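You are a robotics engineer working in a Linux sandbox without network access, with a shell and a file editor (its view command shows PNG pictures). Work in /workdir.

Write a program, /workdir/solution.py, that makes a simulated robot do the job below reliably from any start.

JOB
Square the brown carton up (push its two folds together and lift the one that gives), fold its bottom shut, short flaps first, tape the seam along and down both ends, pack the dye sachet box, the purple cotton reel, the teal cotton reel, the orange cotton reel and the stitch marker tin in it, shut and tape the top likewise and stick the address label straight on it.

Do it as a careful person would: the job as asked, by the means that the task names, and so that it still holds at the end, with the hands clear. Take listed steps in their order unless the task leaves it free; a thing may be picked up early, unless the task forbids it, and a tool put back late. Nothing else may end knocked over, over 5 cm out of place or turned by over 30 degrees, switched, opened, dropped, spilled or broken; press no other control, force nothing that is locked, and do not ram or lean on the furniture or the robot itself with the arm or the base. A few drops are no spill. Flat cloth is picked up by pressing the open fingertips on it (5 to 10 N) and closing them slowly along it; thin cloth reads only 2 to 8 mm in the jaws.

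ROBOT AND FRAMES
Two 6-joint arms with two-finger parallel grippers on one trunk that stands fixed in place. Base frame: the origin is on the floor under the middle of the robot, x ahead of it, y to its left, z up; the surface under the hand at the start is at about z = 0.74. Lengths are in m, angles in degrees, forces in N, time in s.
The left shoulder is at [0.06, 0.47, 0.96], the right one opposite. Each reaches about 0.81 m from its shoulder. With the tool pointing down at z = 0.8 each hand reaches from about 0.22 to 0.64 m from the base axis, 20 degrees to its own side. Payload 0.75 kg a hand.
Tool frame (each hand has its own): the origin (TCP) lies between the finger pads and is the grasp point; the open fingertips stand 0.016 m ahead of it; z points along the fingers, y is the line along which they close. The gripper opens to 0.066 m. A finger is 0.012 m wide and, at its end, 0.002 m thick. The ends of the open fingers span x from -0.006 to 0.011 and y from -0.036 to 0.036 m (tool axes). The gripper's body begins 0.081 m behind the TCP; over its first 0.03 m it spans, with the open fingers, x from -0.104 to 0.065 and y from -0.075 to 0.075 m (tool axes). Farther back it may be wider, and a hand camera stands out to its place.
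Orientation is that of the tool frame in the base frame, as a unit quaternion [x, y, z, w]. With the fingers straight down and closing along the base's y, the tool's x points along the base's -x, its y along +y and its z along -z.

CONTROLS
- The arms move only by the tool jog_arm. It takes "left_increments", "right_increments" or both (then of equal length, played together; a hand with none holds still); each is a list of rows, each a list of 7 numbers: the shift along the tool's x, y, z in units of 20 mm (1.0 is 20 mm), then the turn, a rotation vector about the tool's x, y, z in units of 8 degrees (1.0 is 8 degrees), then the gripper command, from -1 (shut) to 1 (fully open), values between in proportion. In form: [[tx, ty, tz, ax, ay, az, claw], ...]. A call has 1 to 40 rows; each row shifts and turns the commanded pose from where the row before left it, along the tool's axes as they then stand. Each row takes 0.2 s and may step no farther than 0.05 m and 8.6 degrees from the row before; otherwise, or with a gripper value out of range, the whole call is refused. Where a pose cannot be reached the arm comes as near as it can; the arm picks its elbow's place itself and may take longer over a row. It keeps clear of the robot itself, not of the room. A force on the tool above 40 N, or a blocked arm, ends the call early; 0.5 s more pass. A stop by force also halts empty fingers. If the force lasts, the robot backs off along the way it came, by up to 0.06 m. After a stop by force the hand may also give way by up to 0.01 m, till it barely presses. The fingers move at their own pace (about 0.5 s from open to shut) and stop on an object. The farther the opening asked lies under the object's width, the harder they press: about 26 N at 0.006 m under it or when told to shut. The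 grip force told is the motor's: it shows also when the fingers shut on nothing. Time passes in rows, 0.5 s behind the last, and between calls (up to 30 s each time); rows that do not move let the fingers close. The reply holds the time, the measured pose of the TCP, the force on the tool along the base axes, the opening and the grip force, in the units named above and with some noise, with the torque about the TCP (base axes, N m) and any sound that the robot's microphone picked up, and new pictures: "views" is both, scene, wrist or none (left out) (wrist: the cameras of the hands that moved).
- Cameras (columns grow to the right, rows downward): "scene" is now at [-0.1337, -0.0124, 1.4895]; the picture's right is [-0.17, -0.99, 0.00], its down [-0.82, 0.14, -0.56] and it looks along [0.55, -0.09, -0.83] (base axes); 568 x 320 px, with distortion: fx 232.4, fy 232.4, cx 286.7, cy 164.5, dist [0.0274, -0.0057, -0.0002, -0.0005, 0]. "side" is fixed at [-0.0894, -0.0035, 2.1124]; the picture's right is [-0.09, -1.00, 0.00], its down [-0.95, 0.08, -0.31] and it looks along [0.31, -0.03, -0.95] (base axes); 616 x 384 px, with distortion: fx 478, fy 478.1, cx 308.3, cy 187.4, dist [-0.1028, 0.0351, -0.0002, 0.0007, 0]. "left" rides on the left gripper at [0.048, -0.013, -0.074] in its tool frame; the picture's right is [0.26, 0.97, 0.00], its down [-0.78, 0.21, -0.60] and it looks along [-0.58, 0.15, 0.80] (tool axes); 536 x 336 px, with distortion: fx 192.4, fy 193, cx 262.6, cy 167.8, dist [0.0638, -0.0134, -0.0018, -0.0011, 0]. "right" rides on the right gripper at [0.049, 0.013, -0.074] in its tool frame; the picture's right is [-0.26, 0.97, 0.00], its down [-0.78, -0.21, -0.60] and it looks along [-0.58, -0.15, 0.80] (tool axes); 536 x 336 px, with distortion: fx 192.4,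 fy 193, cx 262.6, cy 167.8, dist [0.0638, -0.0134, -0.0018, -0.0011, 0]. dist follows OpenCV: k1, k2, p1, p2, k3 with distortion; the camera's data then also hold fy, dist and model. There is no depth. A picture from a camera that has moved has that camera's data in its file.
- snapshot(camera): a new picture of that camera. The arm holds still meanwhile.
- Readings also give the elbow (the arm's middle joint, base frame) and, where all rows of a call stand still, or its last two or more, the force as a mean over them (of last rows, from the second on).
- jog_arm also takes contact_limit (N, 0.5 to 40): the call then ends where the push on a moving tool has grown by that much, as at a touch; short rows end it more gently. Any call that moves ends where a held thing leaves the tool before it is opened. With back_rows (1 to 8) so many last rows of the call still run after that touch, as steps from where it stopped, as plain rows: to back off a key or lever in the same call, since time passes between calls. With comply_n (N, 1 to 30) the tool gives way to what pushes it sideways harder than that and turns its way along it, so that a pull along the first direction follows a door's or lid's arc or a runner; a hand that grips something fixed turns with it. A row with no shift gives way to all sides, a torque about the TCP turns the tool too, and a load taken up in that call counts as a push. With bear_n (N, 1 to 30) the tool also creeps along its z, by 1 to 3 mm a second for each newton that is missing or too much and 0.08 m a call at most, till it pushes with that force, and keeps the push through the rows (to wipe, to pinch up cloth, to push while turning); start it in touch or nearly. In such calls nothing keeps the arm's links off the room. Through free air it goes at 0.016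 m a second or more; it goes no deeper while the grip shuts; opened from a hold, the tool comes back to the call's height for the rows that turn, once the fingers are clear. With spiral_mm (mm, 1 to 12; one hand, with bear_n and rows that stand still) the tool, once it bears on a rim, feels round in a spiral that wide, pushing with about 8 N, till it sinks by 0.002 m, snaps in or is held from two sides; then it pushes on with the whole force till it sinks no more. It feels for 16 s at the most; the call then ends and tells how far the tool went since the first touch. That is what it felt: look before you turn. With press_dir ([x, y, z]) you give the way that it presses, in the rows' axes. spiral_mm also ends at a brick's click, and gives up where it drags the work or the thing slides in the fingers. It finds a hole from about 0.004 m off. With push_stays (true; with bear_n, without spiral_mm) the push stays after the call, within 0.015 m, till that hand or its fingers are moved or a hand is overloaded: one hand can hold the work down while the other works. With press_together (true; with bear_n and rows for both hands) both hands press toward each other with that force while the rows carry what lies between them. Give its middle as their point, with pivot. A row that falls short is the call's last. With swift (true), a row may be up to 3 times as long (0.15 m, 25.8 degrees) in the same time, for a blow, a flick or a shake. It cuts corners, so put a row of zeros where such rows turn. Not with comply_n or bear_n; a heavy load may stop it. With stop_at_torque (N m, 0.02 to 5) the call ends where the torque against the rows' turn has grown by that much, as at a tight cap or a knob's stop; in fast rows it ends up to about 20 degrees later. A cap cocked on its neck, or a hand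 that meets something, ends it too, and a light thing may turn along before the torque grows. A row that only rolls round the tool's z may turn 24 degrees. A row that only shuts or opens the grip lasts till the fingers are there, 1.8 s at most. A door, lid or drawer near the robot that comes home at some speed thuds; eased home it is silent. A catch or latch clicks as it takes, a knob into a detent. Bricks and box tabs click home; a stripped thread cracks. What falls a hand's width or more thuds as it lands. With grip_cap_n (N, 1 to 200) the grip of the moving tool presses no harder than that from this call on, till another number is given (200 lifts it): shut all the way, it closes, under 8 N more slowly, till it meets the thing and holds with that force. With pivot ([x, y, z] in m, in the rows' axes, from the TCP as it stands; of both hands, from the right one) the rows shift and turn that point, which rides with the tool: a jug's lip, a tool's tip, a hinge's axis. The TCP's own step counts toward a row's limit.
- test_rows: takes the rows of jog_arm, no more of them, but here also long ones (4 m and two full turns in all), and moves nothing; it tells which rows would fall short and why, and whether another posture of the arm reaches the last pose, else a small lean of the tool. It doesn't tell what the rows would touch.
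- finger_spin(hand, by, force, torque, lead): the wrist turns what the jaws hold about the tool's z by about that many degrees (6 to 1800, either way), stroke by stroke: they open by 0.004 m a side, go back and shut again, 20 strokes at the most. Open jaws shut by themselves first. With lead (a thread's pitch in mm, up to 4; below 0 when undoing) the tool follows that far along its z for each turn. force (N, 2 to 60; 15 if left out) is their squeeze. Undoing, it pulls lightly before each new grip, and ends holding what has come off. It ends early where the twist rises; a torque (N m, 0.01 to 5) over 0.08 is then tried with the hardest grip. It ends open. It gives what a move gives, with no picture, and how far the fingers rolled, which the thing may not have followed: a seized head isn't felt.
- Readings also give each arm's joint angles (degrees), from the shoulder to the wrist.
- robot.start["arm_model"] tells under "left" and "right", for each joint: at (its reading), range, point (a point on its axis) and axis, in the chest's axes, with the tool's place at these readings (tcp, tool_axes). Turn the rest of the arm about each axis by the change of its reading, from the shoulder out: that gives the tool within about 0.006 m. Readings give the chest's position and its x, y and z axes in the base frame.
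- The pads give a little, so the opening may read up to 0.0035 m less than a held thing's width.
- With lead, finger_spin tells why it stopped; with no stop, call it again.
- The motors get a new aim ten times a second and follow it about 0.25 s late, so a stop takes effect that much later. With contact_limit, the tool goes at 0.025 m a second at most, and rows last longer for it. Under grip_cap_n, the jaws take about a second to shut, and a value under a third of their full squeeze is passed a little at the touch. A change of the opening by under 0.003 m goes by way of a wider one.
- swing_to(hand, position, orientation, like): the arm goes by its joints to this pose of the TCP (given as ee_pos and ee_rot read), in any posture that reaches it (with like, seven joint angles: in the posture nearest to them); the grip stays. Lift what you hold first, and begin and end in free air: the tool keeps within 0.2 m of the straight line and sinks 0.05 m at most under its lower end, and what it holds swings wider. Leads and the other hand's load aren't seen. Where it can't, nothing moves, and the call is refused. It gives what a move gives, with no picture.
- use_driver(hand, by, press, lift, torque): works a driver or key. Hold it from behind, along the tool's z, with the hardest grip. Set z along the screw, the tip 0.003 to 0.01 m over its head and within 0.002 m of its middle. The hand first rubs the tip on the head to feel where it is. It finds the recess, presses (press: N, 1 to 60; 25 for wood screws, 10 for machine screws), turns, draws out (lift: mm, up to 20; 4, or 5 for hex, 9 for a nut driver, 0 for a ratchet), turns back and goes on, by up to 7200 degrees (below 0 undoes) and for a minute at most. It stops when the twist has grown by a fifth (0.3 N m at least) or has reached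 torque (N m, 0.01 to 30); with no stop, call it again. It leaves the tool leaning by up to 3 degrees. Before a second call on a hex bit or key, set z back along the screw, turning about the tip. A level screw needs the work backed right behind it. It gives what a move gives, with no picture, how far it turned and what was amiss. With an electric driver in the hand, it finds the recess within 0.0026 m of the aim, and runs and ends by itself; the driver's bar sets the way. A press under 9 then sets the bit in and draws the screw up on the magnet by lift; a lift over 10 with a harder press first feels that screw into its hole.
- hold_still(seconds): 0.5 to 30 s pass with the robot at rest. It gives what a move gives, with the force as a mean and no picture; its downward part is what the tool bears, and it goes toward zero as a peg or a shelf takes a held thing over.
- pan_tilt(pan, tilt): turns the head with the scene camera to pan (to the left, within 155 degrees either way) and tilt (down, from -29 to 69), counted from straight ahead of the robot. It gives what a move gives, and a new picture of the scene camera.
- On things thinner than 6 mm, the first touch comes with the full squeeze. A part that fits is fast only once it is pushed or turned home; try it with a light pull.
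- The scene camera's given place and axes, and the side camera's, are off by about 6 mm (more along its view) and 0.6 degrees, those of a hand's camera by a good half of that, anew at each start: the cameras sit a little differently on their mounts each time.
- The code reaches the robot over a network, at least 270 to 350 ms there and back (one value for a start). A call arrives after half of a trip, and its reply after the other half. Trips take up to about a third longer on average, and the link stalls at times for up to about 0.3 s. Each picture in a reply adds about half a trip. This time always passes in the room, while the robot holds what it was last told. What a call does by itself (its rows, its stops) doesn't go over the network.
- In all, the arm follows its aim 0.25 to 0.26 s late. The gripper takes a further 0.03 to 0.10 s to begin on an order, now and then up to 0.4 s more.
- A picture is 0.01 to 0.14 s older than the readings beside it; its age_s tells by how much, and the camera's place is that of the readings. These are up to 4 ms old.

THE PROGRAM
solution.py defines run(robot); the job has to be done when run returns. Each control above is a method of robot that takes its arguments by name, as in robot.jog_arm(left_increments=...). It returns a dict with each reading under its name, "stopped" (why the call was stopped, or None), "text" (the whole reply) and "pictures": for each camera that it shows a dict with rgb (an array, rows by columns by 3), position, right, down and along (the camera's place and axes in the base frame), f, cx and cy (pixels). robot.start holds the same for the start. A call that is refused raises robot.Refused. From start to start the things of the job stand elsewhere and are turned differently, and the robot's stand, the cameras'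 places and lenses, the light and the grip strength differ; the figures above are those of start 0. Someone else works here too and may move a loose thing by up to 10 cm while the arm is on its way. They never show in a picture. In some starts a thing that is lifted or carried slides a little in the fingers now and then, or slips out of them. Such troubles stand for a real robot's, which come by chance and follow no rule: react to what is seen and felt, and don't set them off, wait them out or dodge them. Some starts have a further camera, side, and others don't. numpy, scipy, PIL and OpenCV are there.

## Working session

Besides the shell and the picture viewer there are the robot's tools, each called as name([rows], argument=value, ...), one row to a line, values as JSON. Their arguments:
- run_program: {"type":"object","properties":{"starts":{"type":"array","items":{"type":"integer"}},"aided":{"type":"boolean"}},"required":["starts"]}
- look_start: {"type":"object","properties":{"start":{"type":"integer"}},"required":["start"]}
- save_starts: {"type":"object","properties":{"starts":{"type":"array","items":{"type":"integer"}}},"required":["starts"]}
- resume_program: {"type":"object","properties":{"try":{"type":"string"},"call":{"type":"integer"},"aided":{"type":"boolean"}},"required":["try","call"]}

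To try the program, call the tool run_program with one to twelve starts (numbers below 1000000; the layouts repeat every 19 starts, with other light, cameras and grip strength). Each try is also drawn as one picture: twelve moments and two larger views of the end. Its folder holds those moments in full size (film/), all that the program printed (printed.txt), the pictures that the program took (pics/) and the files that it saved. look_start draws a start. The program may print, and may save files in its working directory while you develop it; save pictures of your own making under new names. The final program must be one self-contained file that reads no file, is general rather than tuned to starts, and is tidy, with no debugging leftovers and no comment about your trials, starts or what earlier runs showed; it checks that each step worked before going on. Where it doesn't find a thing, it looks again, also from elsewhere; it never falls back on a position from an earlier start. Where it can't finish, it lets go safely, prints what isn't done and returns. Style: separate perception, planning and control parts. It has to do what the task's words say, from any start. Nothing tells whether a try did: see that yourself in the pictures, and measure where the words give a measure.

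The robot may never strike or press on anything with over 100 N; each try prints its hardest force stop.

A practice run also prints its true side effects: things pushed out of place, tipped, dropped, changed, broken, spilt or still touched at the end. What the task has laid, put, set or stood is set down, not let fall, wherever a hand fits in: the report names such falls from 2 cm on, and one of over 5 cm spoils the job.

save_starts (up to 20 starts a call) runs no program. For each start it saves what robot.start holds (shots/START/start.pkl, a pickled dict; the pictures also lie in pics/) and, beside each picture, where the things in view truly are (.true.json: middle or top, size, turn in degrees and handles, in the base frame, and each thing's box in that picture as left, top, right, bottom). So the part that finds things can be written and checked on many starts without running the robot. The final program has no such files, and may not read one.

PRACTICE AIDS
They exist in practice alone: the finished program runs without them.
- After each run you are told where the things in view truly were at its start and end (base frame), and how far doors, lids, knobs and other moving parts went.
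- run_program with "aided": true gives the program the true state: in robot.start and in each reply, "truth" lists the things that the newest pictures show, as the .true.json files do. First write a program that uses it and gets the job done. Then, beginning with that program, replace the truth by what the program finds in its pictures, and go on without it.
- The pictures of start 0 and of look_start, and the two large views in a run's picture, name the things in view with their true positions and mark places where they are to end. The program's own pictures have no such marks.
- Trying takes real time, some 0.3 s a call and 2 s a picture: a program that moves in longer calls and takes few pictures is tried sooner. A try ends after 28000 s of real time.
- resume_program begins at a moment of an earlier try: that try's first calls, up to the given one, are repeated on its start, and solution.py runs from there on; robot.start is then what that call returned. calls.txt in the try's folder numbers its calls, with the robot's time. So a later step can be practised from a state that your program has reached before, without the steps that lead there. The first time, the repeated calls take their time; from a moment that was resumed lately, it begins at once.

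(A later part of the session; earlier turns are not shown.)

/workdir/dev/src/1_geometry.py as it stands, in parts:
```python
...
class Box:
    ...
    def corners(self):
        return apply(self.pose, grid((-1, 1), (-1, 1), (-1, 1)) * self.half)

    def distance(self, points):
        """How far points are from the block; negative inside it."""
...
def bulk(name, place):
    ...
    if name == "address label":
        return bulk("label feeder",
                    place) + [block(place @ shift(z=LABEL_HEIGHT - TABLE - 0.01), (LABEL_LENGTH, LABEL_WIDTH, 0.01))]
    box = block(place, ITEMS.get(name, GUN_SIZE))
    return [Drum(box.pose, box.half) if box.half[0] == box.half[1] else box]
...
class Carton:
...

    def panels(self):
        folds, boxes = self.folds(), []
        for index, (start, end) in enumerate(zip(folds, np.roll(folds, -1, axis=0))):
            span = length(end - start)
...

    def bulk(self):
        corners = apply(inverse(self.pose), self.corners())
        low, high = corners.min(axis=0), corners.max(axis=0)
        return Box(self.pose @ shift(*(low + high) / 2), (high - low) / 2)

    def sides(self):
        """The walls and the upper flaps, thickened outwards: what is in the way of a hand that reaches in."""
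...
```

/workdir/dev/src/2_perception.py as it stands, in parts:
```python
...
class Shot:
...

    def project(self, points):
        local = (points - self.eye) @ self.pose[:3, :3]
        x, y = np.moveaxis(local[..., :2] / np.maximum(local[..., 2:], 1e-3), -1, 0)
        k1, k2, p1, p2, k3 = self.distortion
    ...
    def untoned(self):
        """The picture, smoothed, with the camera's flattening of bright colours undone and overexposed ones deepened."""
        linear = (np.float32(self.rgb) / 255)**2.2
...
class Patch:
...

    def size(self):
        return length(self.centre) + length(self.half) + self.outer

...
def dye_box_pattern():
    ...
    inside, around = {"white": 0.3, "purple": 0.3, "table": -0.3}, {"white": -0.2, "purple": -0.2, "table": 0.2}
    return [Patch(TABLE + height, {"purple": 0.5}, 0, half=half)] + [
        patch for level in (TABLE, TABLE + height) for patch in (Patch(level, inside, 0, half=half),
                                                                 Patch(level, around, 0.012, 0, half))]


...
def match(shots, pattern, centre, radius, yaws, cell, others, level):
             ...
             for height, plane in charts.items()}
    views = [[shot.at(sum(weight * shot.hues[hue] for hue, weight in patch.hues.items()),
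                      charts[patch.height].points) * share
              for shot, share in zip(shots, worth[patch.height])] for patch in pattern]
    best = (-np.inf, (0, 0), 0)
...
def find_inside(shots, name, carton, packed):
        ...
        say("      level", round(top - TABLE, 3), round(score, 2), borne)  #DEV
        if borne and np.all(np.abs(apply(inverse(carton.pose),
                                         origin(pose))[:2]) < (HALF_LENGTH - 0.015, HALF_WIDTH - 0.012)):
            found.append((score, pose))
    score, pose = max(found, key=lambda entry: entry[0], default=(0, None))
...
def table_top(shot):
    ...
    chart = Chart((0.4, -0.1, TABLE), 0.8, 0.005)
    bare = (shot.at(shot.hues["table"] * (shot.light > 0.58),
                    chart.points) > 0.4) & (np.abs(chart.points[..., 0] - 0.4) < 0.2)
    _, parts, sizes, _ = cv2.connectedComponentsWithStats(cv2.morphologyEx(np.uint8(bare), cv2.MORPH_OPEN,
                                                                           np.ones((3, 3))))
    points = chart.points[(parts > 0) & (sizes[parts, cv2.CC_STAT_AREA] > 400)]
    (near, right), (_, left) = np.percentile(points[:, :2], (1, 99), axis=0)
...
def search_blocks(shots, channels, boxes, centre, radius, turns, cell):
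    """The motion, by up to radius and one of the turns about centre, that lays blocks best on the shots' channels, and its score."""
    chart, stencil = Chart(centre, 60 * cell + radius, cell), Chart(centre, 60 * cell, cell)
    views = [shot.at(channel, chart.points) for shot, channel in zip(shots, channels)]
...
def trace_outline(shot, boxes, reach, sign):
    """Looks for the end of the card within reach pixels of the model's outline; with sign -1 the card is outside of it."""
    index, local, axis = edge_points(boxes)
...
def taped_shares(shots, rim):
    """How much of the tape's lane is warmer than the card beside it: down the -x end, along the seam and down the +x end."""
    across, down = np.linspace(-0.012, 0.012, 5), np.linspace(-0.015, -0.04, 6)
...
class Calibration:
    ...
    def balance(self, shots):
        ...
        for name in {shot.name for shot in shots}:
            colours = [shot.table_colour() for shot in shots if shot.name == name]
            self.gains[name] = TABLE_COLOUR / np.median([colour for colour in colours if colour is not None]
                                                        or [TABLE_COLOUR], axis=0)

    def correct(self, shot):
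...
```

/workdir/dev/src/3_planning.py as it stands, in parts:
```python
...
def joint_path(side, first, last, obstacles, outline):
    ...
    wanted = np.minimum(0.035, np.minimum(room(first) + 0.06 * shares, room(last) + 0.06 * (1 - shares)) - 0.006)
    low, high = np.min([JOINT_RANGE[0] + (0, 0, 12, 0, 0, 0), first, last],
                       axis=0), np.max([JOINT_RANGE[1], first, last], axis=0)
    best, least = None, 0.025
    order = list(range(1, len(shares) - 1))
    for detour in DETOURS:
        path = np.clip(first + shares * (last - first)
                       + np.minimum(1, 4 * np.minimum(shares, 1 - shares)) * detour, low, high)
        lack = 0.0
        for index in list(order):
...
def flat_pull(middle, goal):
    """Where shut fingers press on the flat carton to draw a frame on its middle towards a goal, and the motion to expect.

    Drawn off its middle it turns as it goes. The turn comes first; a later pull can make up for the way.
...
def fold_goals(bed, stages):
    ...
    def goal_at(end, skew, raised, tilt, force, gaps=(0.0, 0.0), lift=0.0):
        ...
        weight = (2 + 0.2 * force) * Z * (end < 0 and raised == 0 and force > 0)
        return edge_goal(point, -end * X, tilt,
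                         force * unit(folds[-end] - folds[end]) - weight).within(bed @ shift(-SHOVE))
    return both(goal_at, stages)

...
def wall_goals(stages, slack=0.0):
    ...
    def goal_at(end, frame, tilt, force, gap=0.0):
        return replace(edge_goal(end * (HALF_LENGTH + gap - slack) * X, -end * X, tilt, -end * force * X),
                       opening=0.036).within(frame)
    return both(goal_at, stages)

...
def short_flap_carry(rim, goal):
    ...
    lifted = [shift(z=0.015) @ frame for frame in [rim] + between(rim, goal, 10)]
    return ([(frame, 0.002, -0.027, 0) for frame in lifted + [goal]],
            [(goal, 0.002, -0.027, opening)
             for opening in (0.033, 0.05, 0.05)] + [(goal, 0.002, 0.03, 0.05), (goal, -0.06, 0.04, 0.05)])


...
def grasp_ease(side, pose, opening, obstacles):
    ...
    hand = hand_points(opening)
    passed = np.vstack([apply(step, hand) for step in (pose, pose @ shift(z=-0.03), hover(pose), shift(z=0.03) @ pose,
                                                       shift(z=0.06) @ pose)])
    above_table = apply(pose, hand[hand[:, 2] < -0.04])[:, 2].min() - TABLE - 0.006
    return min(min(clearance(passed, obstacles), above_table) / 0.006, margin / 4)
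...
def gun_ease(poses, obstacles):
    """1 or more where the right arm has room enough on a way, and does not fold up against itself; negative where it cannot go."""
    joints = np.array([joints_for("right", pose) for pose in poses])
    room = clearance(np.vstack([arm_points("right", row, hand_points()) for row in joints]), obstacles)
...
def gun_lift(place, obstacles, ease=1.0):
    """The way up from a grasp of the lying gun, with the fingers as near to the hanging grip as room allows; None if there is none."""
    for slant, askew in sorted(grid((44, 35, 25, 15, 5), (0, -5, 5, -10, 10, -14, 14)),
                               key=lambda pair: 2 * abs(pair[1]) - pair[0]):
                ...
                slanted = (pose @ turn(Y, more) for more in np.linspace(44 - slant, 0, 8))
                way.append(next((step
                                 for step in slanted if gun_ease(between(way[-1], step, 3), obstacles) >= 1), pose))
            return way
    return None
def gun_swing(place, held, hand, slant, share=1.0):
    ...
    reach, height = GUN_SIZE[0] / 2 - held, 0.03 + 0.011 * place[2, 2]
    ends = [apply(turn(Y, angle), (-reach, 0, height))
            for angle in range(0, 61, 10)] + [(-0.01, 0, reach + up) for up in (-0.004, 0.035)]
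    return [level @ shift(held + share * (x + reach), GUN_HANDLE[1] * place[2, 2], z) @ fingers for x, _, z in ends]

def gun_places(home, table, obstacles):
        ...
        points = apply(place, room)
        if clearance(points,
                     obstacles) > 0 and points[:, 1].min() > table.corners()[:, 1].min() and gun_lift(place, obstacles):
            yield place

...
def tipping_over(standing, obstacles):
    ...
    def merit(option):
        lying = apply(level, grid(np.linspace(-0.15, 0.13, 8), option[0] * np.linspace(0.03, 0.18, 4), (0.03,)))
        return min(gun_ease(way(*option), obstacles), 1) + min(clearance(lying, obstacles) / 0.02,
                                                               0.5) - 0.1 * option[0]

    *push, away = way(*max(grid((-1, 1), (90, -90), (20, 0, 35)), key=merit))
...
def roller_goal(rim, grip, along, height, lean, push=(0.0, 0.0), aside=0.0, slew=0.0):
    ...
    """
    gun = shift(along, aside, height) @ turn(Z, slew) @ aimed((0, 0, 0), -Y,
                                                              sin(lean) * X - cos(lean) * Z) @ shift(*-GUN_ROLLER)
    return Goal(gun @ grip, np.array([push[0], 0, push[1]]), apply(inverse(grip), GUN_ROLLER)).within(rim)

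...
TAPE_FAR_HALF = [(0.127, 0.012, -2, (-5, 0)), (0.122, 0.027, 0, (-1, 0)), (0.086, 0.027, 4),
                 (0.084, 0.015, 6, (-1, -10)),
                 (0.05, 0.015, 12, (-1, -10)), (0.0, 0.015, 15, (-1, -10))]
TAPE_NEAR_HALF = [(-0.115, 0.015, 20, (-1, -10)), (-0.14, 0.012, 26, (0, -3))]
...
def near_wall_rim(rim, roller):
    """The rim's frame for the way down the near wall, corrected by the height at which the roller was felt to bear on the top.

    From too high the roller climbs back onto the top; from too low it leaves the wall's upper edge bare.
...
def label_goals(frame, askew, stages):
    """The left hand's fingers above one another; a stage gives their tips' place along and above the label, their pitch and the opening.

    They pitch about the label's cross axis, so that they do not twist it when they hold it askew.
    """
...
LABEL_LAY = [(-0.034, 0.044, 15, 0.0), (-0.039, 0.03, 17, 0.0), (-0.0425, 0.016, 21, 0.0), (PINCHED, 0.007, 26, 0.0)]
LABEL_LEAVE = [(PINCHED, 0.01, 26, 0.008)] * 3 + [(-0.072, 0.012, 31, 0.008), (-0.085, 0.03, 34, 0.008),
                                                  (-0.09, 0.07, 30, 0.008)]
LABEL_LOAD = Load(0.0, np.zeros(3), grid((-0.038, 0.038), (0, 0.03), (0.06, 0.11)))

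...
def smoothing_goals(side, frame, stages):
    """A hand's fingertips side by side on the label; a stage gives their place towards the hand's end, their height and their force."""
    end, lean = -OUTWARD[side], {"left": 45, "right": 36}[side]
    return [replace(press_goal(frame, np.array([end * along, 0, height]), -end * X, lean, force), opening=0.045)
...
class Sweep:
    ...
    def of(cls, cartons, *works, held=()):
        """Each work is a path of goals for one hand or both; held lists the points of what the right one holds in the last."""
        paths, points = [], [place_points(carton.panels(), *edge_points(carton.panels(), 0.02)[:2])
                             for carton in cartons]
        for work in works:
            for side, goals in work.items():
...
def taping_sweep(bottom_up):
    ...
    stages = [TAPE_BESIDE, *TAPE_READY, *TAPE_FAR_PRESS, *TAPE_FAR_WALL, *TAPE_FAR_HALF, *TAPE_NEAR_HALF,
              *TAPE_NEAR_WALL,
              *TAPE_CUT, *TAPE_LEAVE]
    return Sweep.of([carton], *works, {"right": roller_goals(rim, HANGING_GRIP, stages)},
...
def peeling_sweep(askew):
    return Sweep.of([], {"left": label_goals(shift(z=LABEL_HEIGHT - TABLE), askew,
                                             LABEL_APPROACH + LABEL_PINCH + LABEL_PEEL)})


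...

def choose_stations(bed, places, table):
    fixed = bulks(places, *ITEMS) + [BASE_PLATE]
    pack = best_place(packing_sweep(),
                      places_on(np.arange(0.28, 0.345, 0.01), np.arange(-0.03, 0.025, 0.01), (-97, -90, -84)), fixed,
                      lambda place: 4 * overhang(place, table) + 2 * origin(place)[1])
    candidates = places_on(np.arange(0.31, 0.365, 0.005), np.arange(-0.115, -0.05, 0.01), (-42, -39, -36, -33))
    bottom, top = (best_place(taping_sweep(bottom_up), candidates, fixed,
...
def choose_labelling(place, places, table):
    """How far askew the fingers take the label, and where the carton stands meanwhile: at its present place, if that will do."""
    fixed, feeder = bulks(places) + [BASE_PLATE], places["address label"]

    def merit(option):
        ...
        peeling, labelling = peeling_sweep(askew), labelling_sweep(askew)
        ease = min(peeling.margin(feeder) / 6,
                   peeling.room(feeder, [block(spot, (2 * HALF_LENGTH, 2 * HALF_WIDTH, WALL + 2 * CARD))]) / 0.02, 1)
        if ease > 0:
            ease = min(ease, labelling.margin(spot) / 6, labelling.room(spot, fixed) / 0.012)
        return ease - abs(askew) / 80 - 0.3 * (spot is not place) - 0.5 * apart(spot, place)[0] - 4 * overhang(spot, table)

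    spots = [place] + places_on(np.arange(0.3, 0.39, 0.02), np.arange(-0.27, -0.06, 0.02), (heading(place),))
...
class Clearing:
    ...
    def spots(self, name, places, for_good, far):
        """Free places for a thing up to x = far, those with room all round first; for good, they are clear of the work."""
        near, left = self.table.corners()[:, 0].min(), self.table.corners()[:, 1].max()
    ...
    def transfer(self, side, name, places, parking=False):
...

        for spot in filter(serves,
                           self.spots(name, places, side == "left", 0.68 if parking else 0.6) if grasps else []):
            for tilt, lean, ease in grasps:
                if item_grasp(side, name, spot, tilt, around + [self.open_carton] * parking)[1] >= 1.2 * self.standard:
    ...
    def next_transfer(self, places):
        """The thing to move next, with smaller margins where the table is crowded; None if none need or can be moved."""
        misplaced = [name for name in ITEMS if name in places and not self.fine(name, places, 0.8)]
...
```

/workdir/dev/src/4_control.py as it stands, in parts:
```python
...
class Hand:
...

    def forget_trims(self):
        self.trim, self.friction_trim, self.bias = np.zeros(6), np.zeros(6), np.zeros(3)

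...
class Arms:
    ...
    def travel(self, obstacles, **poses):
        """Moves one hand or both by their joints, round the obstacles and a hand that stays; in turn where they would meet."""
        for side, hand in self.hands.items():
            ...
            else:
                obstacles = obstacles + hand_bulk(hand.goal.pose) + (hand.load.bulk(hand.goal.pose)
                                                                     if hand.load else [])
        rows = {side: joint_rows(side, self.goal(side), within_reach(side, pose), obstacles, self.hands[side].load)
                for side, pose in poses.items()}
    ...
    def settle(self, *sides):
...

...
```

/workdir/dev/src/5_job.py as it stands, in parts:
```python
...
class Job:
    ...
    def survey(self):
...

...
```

```bash
cd /workdir && cat > /tmp/e.py <<'E'
exec(open('/workdir/tools/ed.py').read())
sub(G,
('''        return apply(self.pose,
                     [(cos(angle), sin(angle), end) for angle in range(0, 360, 30) for end in (-1, 1)] * self.half)
''','''        rims = [(cos(angle), sin(angle), end) for angle in range(0, 360, 30) for end in (-1, 1)]
        return apply(self.pose, rims * self.half)
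'''),
('''        return bulk("label feeder",
                    place) + [block(place @ shift(z=LABEL_HEIGHT - TABLE - 0.01), (LABEL_LENGTH, LABEL_WIDTH, 0.01))]
''','''        label = block(place @ shift(z=LABEL_HEIGHT - TABLE - 0.01), (LABEL_LENGTH, LABEL_WIDTH, 0.01))
        return bulk("label feeder", place) + [label]
'''),
('''    def panels(self):
''','''    def panels(self):
        """Each wall, followed by its upper and its lower flap."""
'''))
sub(P,
('''"""The picture, smoothed, with the camera's flattening of bright colours undone and overexposed ones deepened."""''',
 '''"""The smoothed picture, with the camera's flattening of bright colours undone and overexposed ones deepened."""'''),
('''    def project(self, points):
''','''    def project(self, points):
        """The pixels at which points in space appear."""
'''),
('''    return [Patch(TABLE + height, {"purple": 0.5}, 0, half=half)] + [
        patch for level in (TABLE, TABLE + height) for patch in (Patch(level, inside, 0, half=half),
                                                                 Patch(level, around, 0.012, 0, half))]
''','''    pattern = [Patch(TABLE + height, {"purple": 0.5}, 0, half=half)]
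    for level in (TABLE, TABLE + height):
        pattern += [Patch(level, inside, 0, half=half), Patch(level, around, 0.012, 0, half)]
    return pattern
'''),
('''    views = [[shot.at(sum(weight * shot.hues[hue] for hue, weight in patch.hues.items()),
                      charts[patch.height].points) * share
''','''    views = [[shot.at(patch.evidence(shot), charts[patch.height].points) * share
'''),
('''    def size(self):
        return length(self.centre)''','''    def evidence(self, shot):
        return sum(weight * shot.hues[hue] for hue, weight in self.hues.items())

    def size(self):
        return length(self.centre)'''),
('''        if borne and np.all(np.abs(apply(inverse(carton.pose),
                                         origin(pose))[:2]) < (HALF_LENGTH - 0.015, HALF_WIDTH - 0.012)):
''','''        along, across, _ = np.abs(apply(inverse(carton.pose), origin(pose)))
        if borne and along < HALF_LENGTH - 0.015 and across < HALF_WIDTH - 0.012:
'''),
('''    bare = (shot.at(shot.hues["table"] * (shot.light > 0.58),
                    chart.points) > 0.4) & (np.abs(chart.points[..., 0] - 0.4) < 0.2)
    _, parts, sizes, _ = cv2.connectedComponentsWithStats(cv2.morphologyEx(np.uint8(bare), cv2.MORPH_OPEN,
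                                                                           np.ones((3, 3))))
''','''    bare = shot.at(shot.hues["table"] * (shot.light > 0.58), chart.points) > 0.4
    bare &= np.abs(chart.points[..., 0] - 0.4) < 0.2
    bare = cv2.morphologyEx(np.uint8(bare), cv2.MORPH_OPEN, np.ones((3, 3)))
    _, parts, sizes, _ = cv2.connectedComponentsWithStats(bare)
'''),
('''    """The motion, by up to radius and one of the turns about centre, that lays blocks best on the shots' channels, and its score."""
''','''    """The motion that lays blocks best on the shots' channels, and its score.

    It is a shift by up to radius and one of the turns about centre.
    """
'''),
('''"""Looks for the end of the card within reach pixels of the model's outline; with sign -1 the card is outside of it."""''',
 '''"""Looks for the end of the card within reach pixels of the model's outline; with sign -1 the card is outside."""'''),
('''"""How much of the tape's lane is warmer than the card beside it: down the -x end, along the seam and down the +x end."""''',
 '''"""How much of the tape's lane is warmer than the card beside it: at the -x end, on the seam and at the +x end."""'''),
('''            colours = [shot.table_colour() for shot in shots if shot.name == name]
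            self.gains[name] = TABLE_COLOUR / np.median([colour for colour in colours if colour is not None]
                                                        or [TABLE_COLOUR], axis=0)
''','''            colours = [shot.table_colour() for shot in shots if shot.name == name]
            colours = [colour for colour in colours if colour is not None] or [TABLE_COLOUR]
            self.gains[name] = TABLE_COLOUR / np.median(colours, axis=0)
'''))
sub(PL,
('''    low, high = np.min([JOINT_RANGE[0] + (0, 0, 12, 0, 0, 0), first, last],
                       axis=0), np.max([JOINT_RANGE[1], first, last], axis=0)
''','''    low = np.min([JOINT_RANGE[0] + (0, 0, 12, 0, 0, 0), first, last], axis=0)
    high = np.max([JOINT_RANGE[1], first, last], axis=0)
    direct, bulge = first + shares * (last - first), np.minimum(1, 4 * np.minimum(shares, 1 - shares))
'''),
('''        path = np.clip(first + shares * (last - first)
                       + np.minimum(1, 4 * np.minimum(shares, 1 - shares)) * detour, low, high)
''','''        path = np.clip(direct + bulge * detour, low, high)
'''),
('''    """Where shut fingers press on the flat carton to draw a frame on its middle towards a goal, and the motion to expect.
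''','''    """Where shut fingers press to draw a frame on the flat carton's middle towards a goal, and the motion to expect.
'''),
('''        return edge_goal(point, -end * X, tilt,
                         force * unit(folds[-end] - folds[end]) - weight).within(bed @ shift(-SHOVE))
''','''        push = force * unit(folds[-end] - folds[end]) - weight
        return edge_goal(point, -end * X, tilt, push).within(bed @ shift(-SHOVE))
'''),
('''        return replace(edge_goal(end * (HALF_LENGTH + gap - slack) * X, -end * X, tilt, -end * force * X),
                       opening=0.036).within(frame)
''','''        goal = edge_goal(end * (HALF_LENGTH + gap - slack) * X, -end * X, tilt, -end * force * X)
        return replace(goal, opening=0.036).within(frame)
'''),
('''    return ([(frame, 0.002, -0.027, 0) for frame in lifted + [goal]],
            [(goal, 0.002, -0.027, opening)
             for opening in (0.033, 0.05, 0.05)] + [(goal, 0.002, 0.03, 0.05), (goal, -0.06, 0.04, 0.05)])
''','''    release = [(goal, 0.002, -0.027, opening) for opening in (0.033, 0.05, 0.05)]
    return ([(frame, 0.002, -0.027, 0) for frame in lifted + [goal]],
            release + [(goal, 0.002, 0.03, 0.05), (goal, -0.06, 0.04, 0.05)])
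'''),
('''    passed = np.vstack([apply(step, hand) for step in (pose, pose @ shift(z=-0.03), hover(pose), shift(z=0.03) @ pose,
                                                       shift(z=0.06) @ pose)])
''','''    steps = (pose, pose @ shift(z=-0.03), hover(pose), shift(z=0.03) @ pose, shift(z=0.06) @ pose)
    passed = np.vstack([apply(step, hand) for step in steps])
'''),
('''    """1 or more where the right arm has room enough on a way, and does not fold up against itself; negative where it cannot go."""
''','''    """1 or more where the right arm has room enough on a way, and does not fold up; negative where it cannot go."""
'''),
('''    """The way up from a grasp of the lying gun, with the fingers as near to the hanging grip as room allows; None if there is none."""
''','''    """The way up from a grasp of the lying gun, as near to the hanging grip as room allows; None if there is none."""
'''),
('''                way.append(next((step
                                 for step in slanted if gun_ease(between(way[-1], step, 3), obstacles) >= 1), pose))
''','''                easy = (step for step in slanted if gun_ease(between(way[-1], step, 3), obstacles) >= 1)
                way.append(next(easy, pose))
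'''),
('''    ends = [apply(turn(Y, angle), (-reach, 0, height))
            for angle in range(0, 61, 10)] + [(-0.01, 0, reach + up) for up in (-0.004, 0.035)]
''','''    ends = [apply(turn(Y, angle), (-reach, 0, height)) for angle in range(0, 61, 10)]
    ends += [(-0.01, 0, reach + up) for up in (-0.004, 0.035)]
'''),
('''        if clearance(points,
                     obstacles) > 0 and points[:, 1].min() > table.corners()[:, 1].min() and gun_lift(place, obstacles):
''','''        borne = points[:, 1].min() > table.corners()[:, 1].min()
        if borne and clearance(points, obstacles) > 0 and gun_lift(place, obstacles):
'''),
('''        return min(gun_ease(way(*option), obstacles), 1) + min(clearance(lying, obstacles) / 0.02,
                                                               0.5) - 0.1 * option[0]
''','''        room = min(clearance(lying, obstacles) / 0.02, 0.5)
        return min(gun_ease(way(*option), obstacles), 1) + room - 0.1 * option[0]
'''),
('''    gun = shift(along, aside, height) @ turn(Z, slew) @ aimed((0, 0, 0), -Y,
                                                              sin(lean) * X - cos(lean) * Z) @ shift(*-GUN_ROLLER)
''','''    leaning = aimed((0, 0, 0), -Y, sin(lean) * X - cos(lean) * Z)
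    gun = shift(along, aside, height) @ turn(Z, slew) @ leaning @ shift(*-GUN_ROLLER)
'''),
('''                 (0.084, 0.015, 6, (-1, -10)),
                 (0.05, 0.015, 12, (-1, -10)), (0.0, 0.015, 15, (-1, -10))]''','''                 (0.084, 0.015, 6, (-1, -10)), (0.05, 0.015, 12, (-1, -10)), (0.0, 0.015, 15, (-1, -10))]'''),
('''    """The rim's frame for the way down the near wall, corrected by the height at which the roller was felt to bear on the top.
''','''    """The rim's frame for the way down the near wall, corrected by the height at which the roller bore on the top.
'''),
('''    """The left hand's fingers above one another; a stage gives their tips' place along and above the label, their pitch and the opening.

    They pitch''','''    """The left hand's fingers above one another at the label's end.

    A stage gives their tips' place along and above the label, their pitch and the opening.
    They pitch'''),
('''LABEL_LEAVE = [(PINCHED, 0.01, 26, 0.008)] * 3 + [(-0.072, 0.012, 31, 0.008), (-0.085, 0.03, 34, 0.008),
                                                  (-0.09, 0.07, 30, 0.008)]
''','''LABEL_LEAVE = [*[(PINCHED, 0.01, 26, 0.008)] * 3,
               (-0.072, 0.012, 31, 0.008), (-0.085, 0.03, 34, 0.008), (-0.09, 0.07, 30, 0.008)]
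'''),
('''    """A hand's fingertips side by side on the label; a stage gives their place towards the hand's end, their height and their force."""
''','''    """A hand's fingertips side by side on the label.

    A stage gives their place towards the hand's end of it, their height and their force.
    """
'''),
('''"""Each work is a path of goals for one hand or both; held lists the points of what the right one holds in the last."""''',
 '''"""Each work is a path of goals for one hand or both; held are the points of the load in the last one."""'''),
('''        paths, points = [], [place_points(carton.panels(), *edge_points(carton.panels(), 0.02)[:2])
                             for carton in cartons]
''','''        paths = []
        points = [place_points(carton.panels(), *edge_points(carton.panels(), 0.02)[:2]) for carton in cartons]
'''),
('''              *TAPE_NEAR_WALL,
              *TAPE_CUT, *TAPE_LEAVE]''','''              *TAPE_NEAR_WALL, *TAPE_CUT, *TAPE_LEAVE]'''),
('''    return Sweep.of([], {"left": label_goals(shift(z=LABEL_HEIGHT - TABLE), askew,
                                             LABEL_APPROACH + LABEL_PINCH + LABEL_PEEL)})
''','''    stages = LABEL_APPROACH + LABEL_PINCH + LABEL_PEEL
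    return Sweep.of([], {"left": label_goals(shift(z=LABEL_HEIGHT - TABLE), askew, stages)})
'''),
('''    pack = best_place(packing_sweep(),
                      places_on(np.arange(0.28, 0.345, 0.01), np.arange(-0.03, 0.025, 0.01), (-97, -90, -84)), fixed,
                      lambda place: 4 * overhang(place, table) + 2 * origin(place)[1])
''','''    candidates = places_on(np.arange(0.28, 0.345, 0.01), np.arange(-0.03, 0.025, 0.01), (-97, -90, -84))
    pack = best_place(packing_sweep(), candidates, fixed,
                      lambda place: 4 * overhang(place, table) + 2 * origin(place)[1])
'''),
('''def choose_stations(bed, places, table):
''','''def choose_stations(bed, places, table):
    """The places of the work within both arms' reach, clear of the things that must not be moved."""
'''),
('''    """How far askew the fingers take the label, and where the carton stands meanwhile: at its present place, if that will do."""
''','''    """How far askew the fingers take the label, and where the carton stands meanwhile: as now, if that will do."""
'''),
('''        ease = min(peeling.margin(feeder) / 6,
                   peeling.room(feeder, [block(spot, (2 * HALF_LENGTH, 2 * HALF_WIDTH, WALL + 2 * CARD))]) / 0.02, 1)
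''','''        carton = block(spot, (2 * HALF_LENGTH, 2 * HALF_WIDTH, WALL + 2 * CARD))
        ease = min(peeling.margin(feeder) / 6, peeling.room(feeder, [carton]) / 0.02, 1)
'''),
('''        return ease - abs(askew) / 80 - 0.3 * (spot is not place) - 0.5 * apart(spot, place)[0] - 4 * overhang(spot, table)
''','''        dragging = 0.3 * (spot is not place) + 0.5 * apart(spot, place)[0]
        return ease - abs(askew) / 80 - dragging - 4 * overhang(spot, table)
'''),
('''"""Free places for a thing up to x = far, those with room all round first; for good, they are clear of the work."""''',
 '''"""Free places for a thing up to x = far, the roomiest first; for good, they are clear of the work."""'''),
('''        for spot in filter(serves,
                           self.spots(name, places, side == "left", 0.68 if parking else 0.6) if grasps else []):
''','''        spots = self.spots(name, places, side == "left", 0.68 if parking else 0.6) if grasps else []
        for spot in filter(serves, spots):
'''),
('''"""The thing to move next, with smaller margins where the table is crowded; None if none need or can be moved."""''',
 '''"""The thing to move next, with smaller margins on a crowded table; None if none need or can be moved."""'''))
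sub(C,
('''"""Moves one hand or both by their joints, round the obstacles and a hand that stays; in turn where they would meet."""''',
 '''"""Moves one hand or both by their joints, round the obstacles and a hand that stays.

        Where the two arms would meet on the way, they go in turn.
        """'''),
('''                obstacles = obstacles + hand_bulk(hand.goal.pose) + (hand.load.bulk(hand.goal.pose)
                                                                     if hand.load else [])
''','''                obstacles = obstacles + hand.bulk()
'''),
('''    def forget_trims(self):
''','''    def bulk(self):
        """The room that the hand and its load take."""
        return hand_bulk(self.goal.pose) + (self.load.bulk(self.goal.pose) if self.load else [])

    def forget_trims(self):
'''),
('''                reverses[side] = hand.trim_by(np.clip(hand.joints - joints_for(side, self.pose(side)), -1.5, 1.5),
                                              reverses[side])
''','''                error = np.clip(hand.joints - joints_for(side, self.pose(side)), -1.5, 1.5)
                reverses[side] = hand.trim_by(error, reverses[side])
'''))
sub(J,
('''        flat = search_carton([self.calibration.correct(shots[0])], lying_carton(placed(0.35, -0.1, TABLE, -90)), 0.25,
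                             range(-40, 41, 4))
''','''        ahead = lying_carton(placed(0.35, -0.1, TABLE, -90))
        flat = search_carton([self.calibration.correct(shots[0])], ahead, 0.25, range(-40, 41, 4))
'''),
('''        for name in THINGS:
            centre, radius = {"leaflet": ((0.55, y - 0.07), 0.15),
                              "tape gun": ((0.42, y - 0.42), 0.2)}.get(name, ((0.38, y + 0.32), 0.3))
''','''        regions = {"leaflet": ((0.55, y - 0.07), 0.15), "tape gun": ((0.42, y - 0.42), 0.2)}
        for name in THINGS:
            centre, radius = regions.get(name, ((0.38, y + 0.32), 0.3))
'''),
('''        place = find(shots, name, centre, radius,
                     bulks(self.places, name) + [BASE_PLATE, self.carton.bulk()], **options)
''','''        others = bulks(self.places, name) + [BASE_PLATE, self.carton.bulk()]
        place = find(shots, name, centre, radius, others, **options)
'''),
('''        for name in THINGS:
            if name not in [*self.places,
                            *self.used] and not (self.seek(name) or self.take_out(name)) and name != "tape gun":
                raise''','''        """Looks for each thing whose place is not known; the gun is missed only when it is needed."""
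        for name in THINGS:
            found = name in self.places or name in self.used or self.seek(name) or self.take_out(name)
            if not found and name != "tape gun":
                raise'''),
('''"""Lowers what a hand holds along a way, and opens the hand; a little higher if the thing already bears there."""''',
 '''"""Lowers what a hand holds along a way, and opens the hand; a little higher if the thing bears there."""'''),
('''"""If a thing has fallen into the open carton, puts it back where it was taken from; returns whether it was there.
''','''"""If a thing has fallen into the open carton, puts it back on the table; returns whether it was there.
'''),
('''        ways = taking_out(name, place, toppled(shots[0], name, place), packed + carton.sides(), self.taken_from[name],
                          self.obstacles())
''','''        lying = toppled(shots[0], name, place)
        ways = taking_out(name, place, lying, packed + carton.sides(), self.taken_from[name], self.obstacles())
'''),
('''                if not upright and any(clearing.gap(name, self.places[name]) < -0.008
                                       for name in ITEMS if name in self.places):
''','''                gaps = [clearing.gap(name, self.places[name]) for name in ITEMS if name in self.places]
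                if not upright and min(gaps, default=0) < -0.008:
'''),
('''            if self.carton.skew > 10 or distance < 0.01 and angle < 4 and squaring_sweep().room(bed, [BASE_PLATE]) > 0.01:
''','''            there = distance < 0.01 and angle < 4 and squaring_sweep().room(bed, [BASE_PLATE]) > 0.01
            if there or self.carton.skew > 10:
'''),
('''            approach, touch, squeeze, bend = (fold_goals(bed, part) for part in unfolding(self.carton.skew if self.carton.skew > 6 else FLAT_SKEW))
''','''            stages = unfolding(self.carton.skew if self.carton.skew > 6 else FLAT_SKEW)
            approach, touch, squeeze, bend = (fold_goals(bed, part) for part in stages)
'''),
('''"""Rolls one strip up the far end, along the seam and down the near end, while the left hand holds the carton."""''',
 '''"""Rolls one strip up the far end, along the seam and down the near end; the left hand holds the carton."""'''),
('''        eyes = {side: apply(rim, grid((0.23, 0.2, 0.17), (-0.09, -0.13),
                                      (0.09, 0.14)) * (-OUTWARD[side], -OUTWARD[side], 1)) for side in SIDES}
''','''        beyond_end = grid((0.23, 0.2, 0.17), (-0.09, -0.13), (0.09, 0.14))
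        eyes = {side: apply(rim, beyond_end * (-OUTWARD[side], -OUTWARD[side], 1)) for side in SIDES}
'''),
('''"""Slides the carton to where the label can be taken and laid on it; returns how far askew the fingers take it."""''',
 '''"""Slides the carton to where the label can be taken and laid on it; returns how far askew it is taken."""'''),
('''    print(f"All steps are done, but {' and '.join(job.flaws)}."
          if job.flaws else "The carton is packed, taped and labelled.")''','''    if job.flaws:
        print(f"All steps are done, but {' and '.join(job.flaws)}.")
    else:
        print("The carton is packed, taped and labelled.")'''))
E
python3 /tmp/e.py; python3 tools/mk.py final; python3 tools/lint.py 120; cat tools/mocks.sh; sed -n 1,200p tools/mock.py | cut -c1-220
```

```text
2937 lines; {110: 114, 120: 0, 125: 0, 130: 0, 140: 0}
no docstring: ['taping_sweep', 'goal_at', 'merit', '__init__', '__init__']
cd /workdir; timeout 570 python3 tools/mock.py 0 1 2 3 4 5 6 7 8 9 > /tmp/m1.txt 2>&1 &
timeout 570 python3 tools/mock.py 10 11 12 13 14 15 16 17 18 > /tmp/m2.txt 2>&1; wait; cat /tmp/m1.txt /tmp/m2.txt
# mock.py starts... : the job on a kinematic robot with perfect sight; reports unreachable poses and small clearances
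exec(open('/workdir/tools/lib.py').read())
import traceback
L=pickle.load(open('/workdir/dev/layouts.pkl','rb'))
notes=[]
def say(*a):
    if 'lack' in str(a[0]) or 'askew' in str(a[0]) or ('pick' in str(a[0]) and (a[3]<1.3 or a[4]=='right')): notes.append(f"[{cur[0]}]"+' '.join(str(x).strip()[:14] for x in a))
def gun_state(job): pass
def locate_gun(*a): return None
cur=[0]
class MockArms(Arms):
    def __init__(s):
        s.hands={h:Hand(h) for h in SIDES}; s.sounds=[]; s.rows=0; s.worst={}; s.robot=s; s.last={}
        for h,x in s.hands.items(): x.goal=Goal(HOME[h],opening=FULL_OPENING); x.joints=joints_for(h,HOME[h])
    def pose(s,h): return s.goal(h).pose
    def opening(s,h): return s.width if s.target else 0.007
    def touch(s,**g): s.move(GENTLE,**g)
    def _play(s,rows):
        for h,g in rows.items(): check_path(h,[x.pose for x in g],s.hands[h].joints)
        for i in range(max(map(len,rows.values()))):
            s.rows+=1
            for h,g in rows.items():
                x=s.hands[h]; x.goal=g[min(i,len(g)-1)]; x.joints=joints_for(h,x.goal.pose)
            for h in rows:
                x=s.hands[h]; H=hand_points(x.goal.opening); P=arm_points(h,x.joints,H if x.load is None or x.load is not None and x.load.weight<1 else np.vstack([H,x.load.points]))
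                o='right' if h=='left' else 'left'
                obs={n[:3]:bulk(n,p) for n,p in s.job.places.items() if n!=s.target}; obs['base']=[BASE_PLATE]; obs['hand']=hand_bulk(s.goal(o).pose)[1:]+[Box(s.goal(o).pose@shift(z=-0.13),np.array([0.03,0.06,0.07]))]
                for n,b in obs.items():
                    d=clearance(P,b); k=(cur[0],h[0],n)
                    if d<s.worst.get(k,0.007): s.worst[k]=d
                m=joint_margin(x.joints); k=(cur[0],h[0],'q')
                if m/1000<s.worst.get(k,0.001): s.worst[k]=m/1000
class MockJob(Job):
    def __init__(s,d):
        s.arms=MockArms(); s.arms.job=s; s.arms.target=None; s.table=Box(*d['table']); s.carton=lying_carton(d['bed']); s.places=dict(d['places']); s.holds={}; s.used=[]; s.label_askew=0; s.doubts=[]; s.stations=None; s.
    def survey(s): s.stations=choose_stations(s.carton.bed(),s.places,s.table)
    def look(s,c): pass
    def review(s,x): pass
    def notice(s,*a,**k): return True
    def sight(s,name,side): s.arms.target=name; s.arms.width=WIDTHS.get(name,(0,))[0]-0.0017; return np.eye(4)
    def make_room(s):
        Job.make_room(s); s.arms.target=None
        if s.stations:
            busy=s.stations.busy(s.carton.bed() if s.carton.lying else None)
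            for n in ITEMS:
                if n in s.places and clearance(busy,bulk(n,s.places[n]))<0.004 and cur[0]<3: notes.append(f'BLOCK[{cur[0]}] {n[:6]} {clearance(busy,bulk(n,s.places[n])):.3f}')
    def put_back(s,side): s.arms.target=s.holds[side].name; Job.put_back(s,side)
NOISE=float(os.environ.get('NOISE',0)); rng=np.random.default_rng(int(os.environ.get('SEED',0))); seen=[None]
def locate_carton(shots,g):
    c=g[0]
    if c is seen[0]: return c
    u=lambda a: NOISE*a*rng.choice([-1,1])*rng.uniform(0.5,1)
    flat=c.skew<30
    c=nudged(c,u(0.007 if flat else 0.005),u(0.007 if flat else 0.005),u(3.5 if flat else 2.5))
    if not c.lying and c.upper!=SHUT: c=replace(c,upper=tuple(a+u(2.5) for a in c.upper))
    seen[0]=c; return c
def toppled(*a): return None
def locate_label(*a): return np.eye(4)
def card_shares(*a): return 1,0
def taped_shares(*a): return np.ones(3)
for st in map(int,sys.argv[1:]):
    t=time.time(); J=MockJob(L[st]); notes.clear()
    off=rng.uniform(-1,1,2)*0.008*NOISE
    for n in J.places: J.places[n]=shift(*off+rng.uniform(-1,1,2)*0.004*NOISE,0)@J.places[n]
    J.table=replace(J.table,pose=shift(*off+rng.uniform(-1,1,2)*0.008*NOISE,0)@J.table.pose)
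    try:
        for k,(n,f) in enumerate(J.steps()[:int(os.environ.get('STOP',99))]): cur[0]=k; J.arms.target=None; J.persist(f,1)
    except Failure as e: notes.append(f'FAIL {cur[0]} {e} '+str([f'{x.name}:{x.lineno}' for x in traceback.extract_tb(e.__traceback__) if '5_job' in x.filename]))
    print(st,'rows',J.arms.rows,'%.0fs'%(time.time()-t),'; '.join(notes),'|',' '.join(f'{k[0]}{k[1]}:{k[2]}={1000*v:.0f}' for k,v in J.arms.worst.items()),flush=True)
```

```bash
cd /workdir && cat > /tmp/eq.py <<'E'
import sys
lib=open('/workdir/tools/lib.py').read().replace('dev/src/',sys.argv[1]+'/')
exec(lib); say=lambda *a:None
import hashlib
R=Run('118_start292'); c,S,m=recalibrate(R); out=[c.pose,table_top(S[0]).pose,table_top(S[0]).half]
y=origin(c.bed())[1]
for n in THINGS: out.append(find([S[0],S[9],S[-1]],n,(0.42,y-0.42) if n=='tape gun' else (0.55,y-.07) if n=='leaflet' else (0.38,y+0.32),0.25,[BASE_PLATE,c.bulk()]))
J=R.at(1)
try:
    G=placed(0.417,-0.433,TABLE,36)@UPSIDE_DOWN
    a,b,d=laying_anew(G,placed(0.42,-0.53,TABLE,13),J.table,[BASE_PLATE]); out+= a+[b]+d
    out+=[g.pose for g in tipping_over(placed(0.42,-0.5,TABLE,10)@ON_EDGE,[BASE_PLATE])]
except Failure as e: print(e)
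print(hashlib.md5(b''.join(np.round(np.array(o,float),7).tobytes() for o in out if o is not None)).hexdigest(),sum(o is None for o in out),len(out))
E
(python3 /tmp/eq.py dev/src_old10; sed 's#tools/lib.py.).read()#tools/lib.py'"'"').read().replace("dev/src/","dev/src_old10/")#' tools/mock.py > /tmp/mock_old.py; python3 /tmp/mock_old.py 3 5 13 | cut -c1-400 | sed 's/ [0-9]*s / /' | md5sum) & (python3 /tmp/eq.py dev/src; python3 tools/mock.py 3 5 13 | cut -c1-400 | sed 's/ [0-9]*s / /' | tee /tmp/new.txt | md5sum); wait; cut -c1-200 /tmp/new.txt; head -3 /tmp/mock_old.py | tail -2
```

```text
43a746c722ecdbaeec45642959f2713e 0 37
43a746c722ecdbaeec45642959f2713e 0 37
916c45dcc8a8bb303db64825aee40aa6  -
916c45dcc8a8bb303db64825aee40aa6  -
3 rows 3332 [1]pick dye sachet box 0 0 4 left; [1]pick teal cotton re 0 0 4 left; [1]pick orange cotton  -12 0 2.2 left; [1]pick stitch marker  0 0 4 right; [1]pick stitch marker  0 0 3.4 left; [1]sla
5 rows 3347 [1]pick purple cotton  -35 0 2.4 left; [1]pick teal cotton re -24 0 2.4 left; [1]pick orange cotton  12 0 4 left; [1]pick stitch marker  -12 0 4.0 left; [1]slack 0.0 0.0; [5]slack 0.0 0.0;
13 rows 3237 [1]pick dye sachet box 0 0 4 left; [1]pick purple cotton  -12 0 2.2 left; [1]pick orange cotton  0 0 4 left; [1]pick stitch marker  0 0 4 left; [1]slack 0.0 0.0; [5]slack 0.0 0.0; [7]pick
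exec(open('/workdir/tools/lib.py').read().replace("dev/src/","dev/src_old10/"))
import traceback
```

```bash
cd /workdir && python3 tools/mk.py final && grep -n "DEV\|say(\|open(\|truth\|sounds\|pickle" solution.py; cp solution.py dev/final_A.py; cp -r dev/src dev/src_old11; tail -22 solution.py
```

```text
        self.observe_carton()
        error = locate_label([self.look(camera) for camera in (*SIDES, "scene")], self.carton.rim @ LABEL_ON_RIM, 0.5)
        if error is None or abs(heading(error)) > 6:
            self.flaws.append("the label is not seen to lie straight on the carton")


def run(robot):
    """Does the steps in their order; where one cannot be done, lets go and tells what is left."""
    job = Job(robot)
    steps = job.steps()
    for index, (_, step) in enumerate(steps):
        try:
            job.persist(step)
        except Exception as failure:
            print(f"Stopped: {failure}. Not done: {', '.join(what for what, _ in steps[index:])}.")
            with suppress(Failure):
                job.let_go()
            return
    if job.flaws:
        print(f"All steps are done, but {' and '.join(job.flaws)}.")
    else:
        print("The carton is packed, taped and labelled.")
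```

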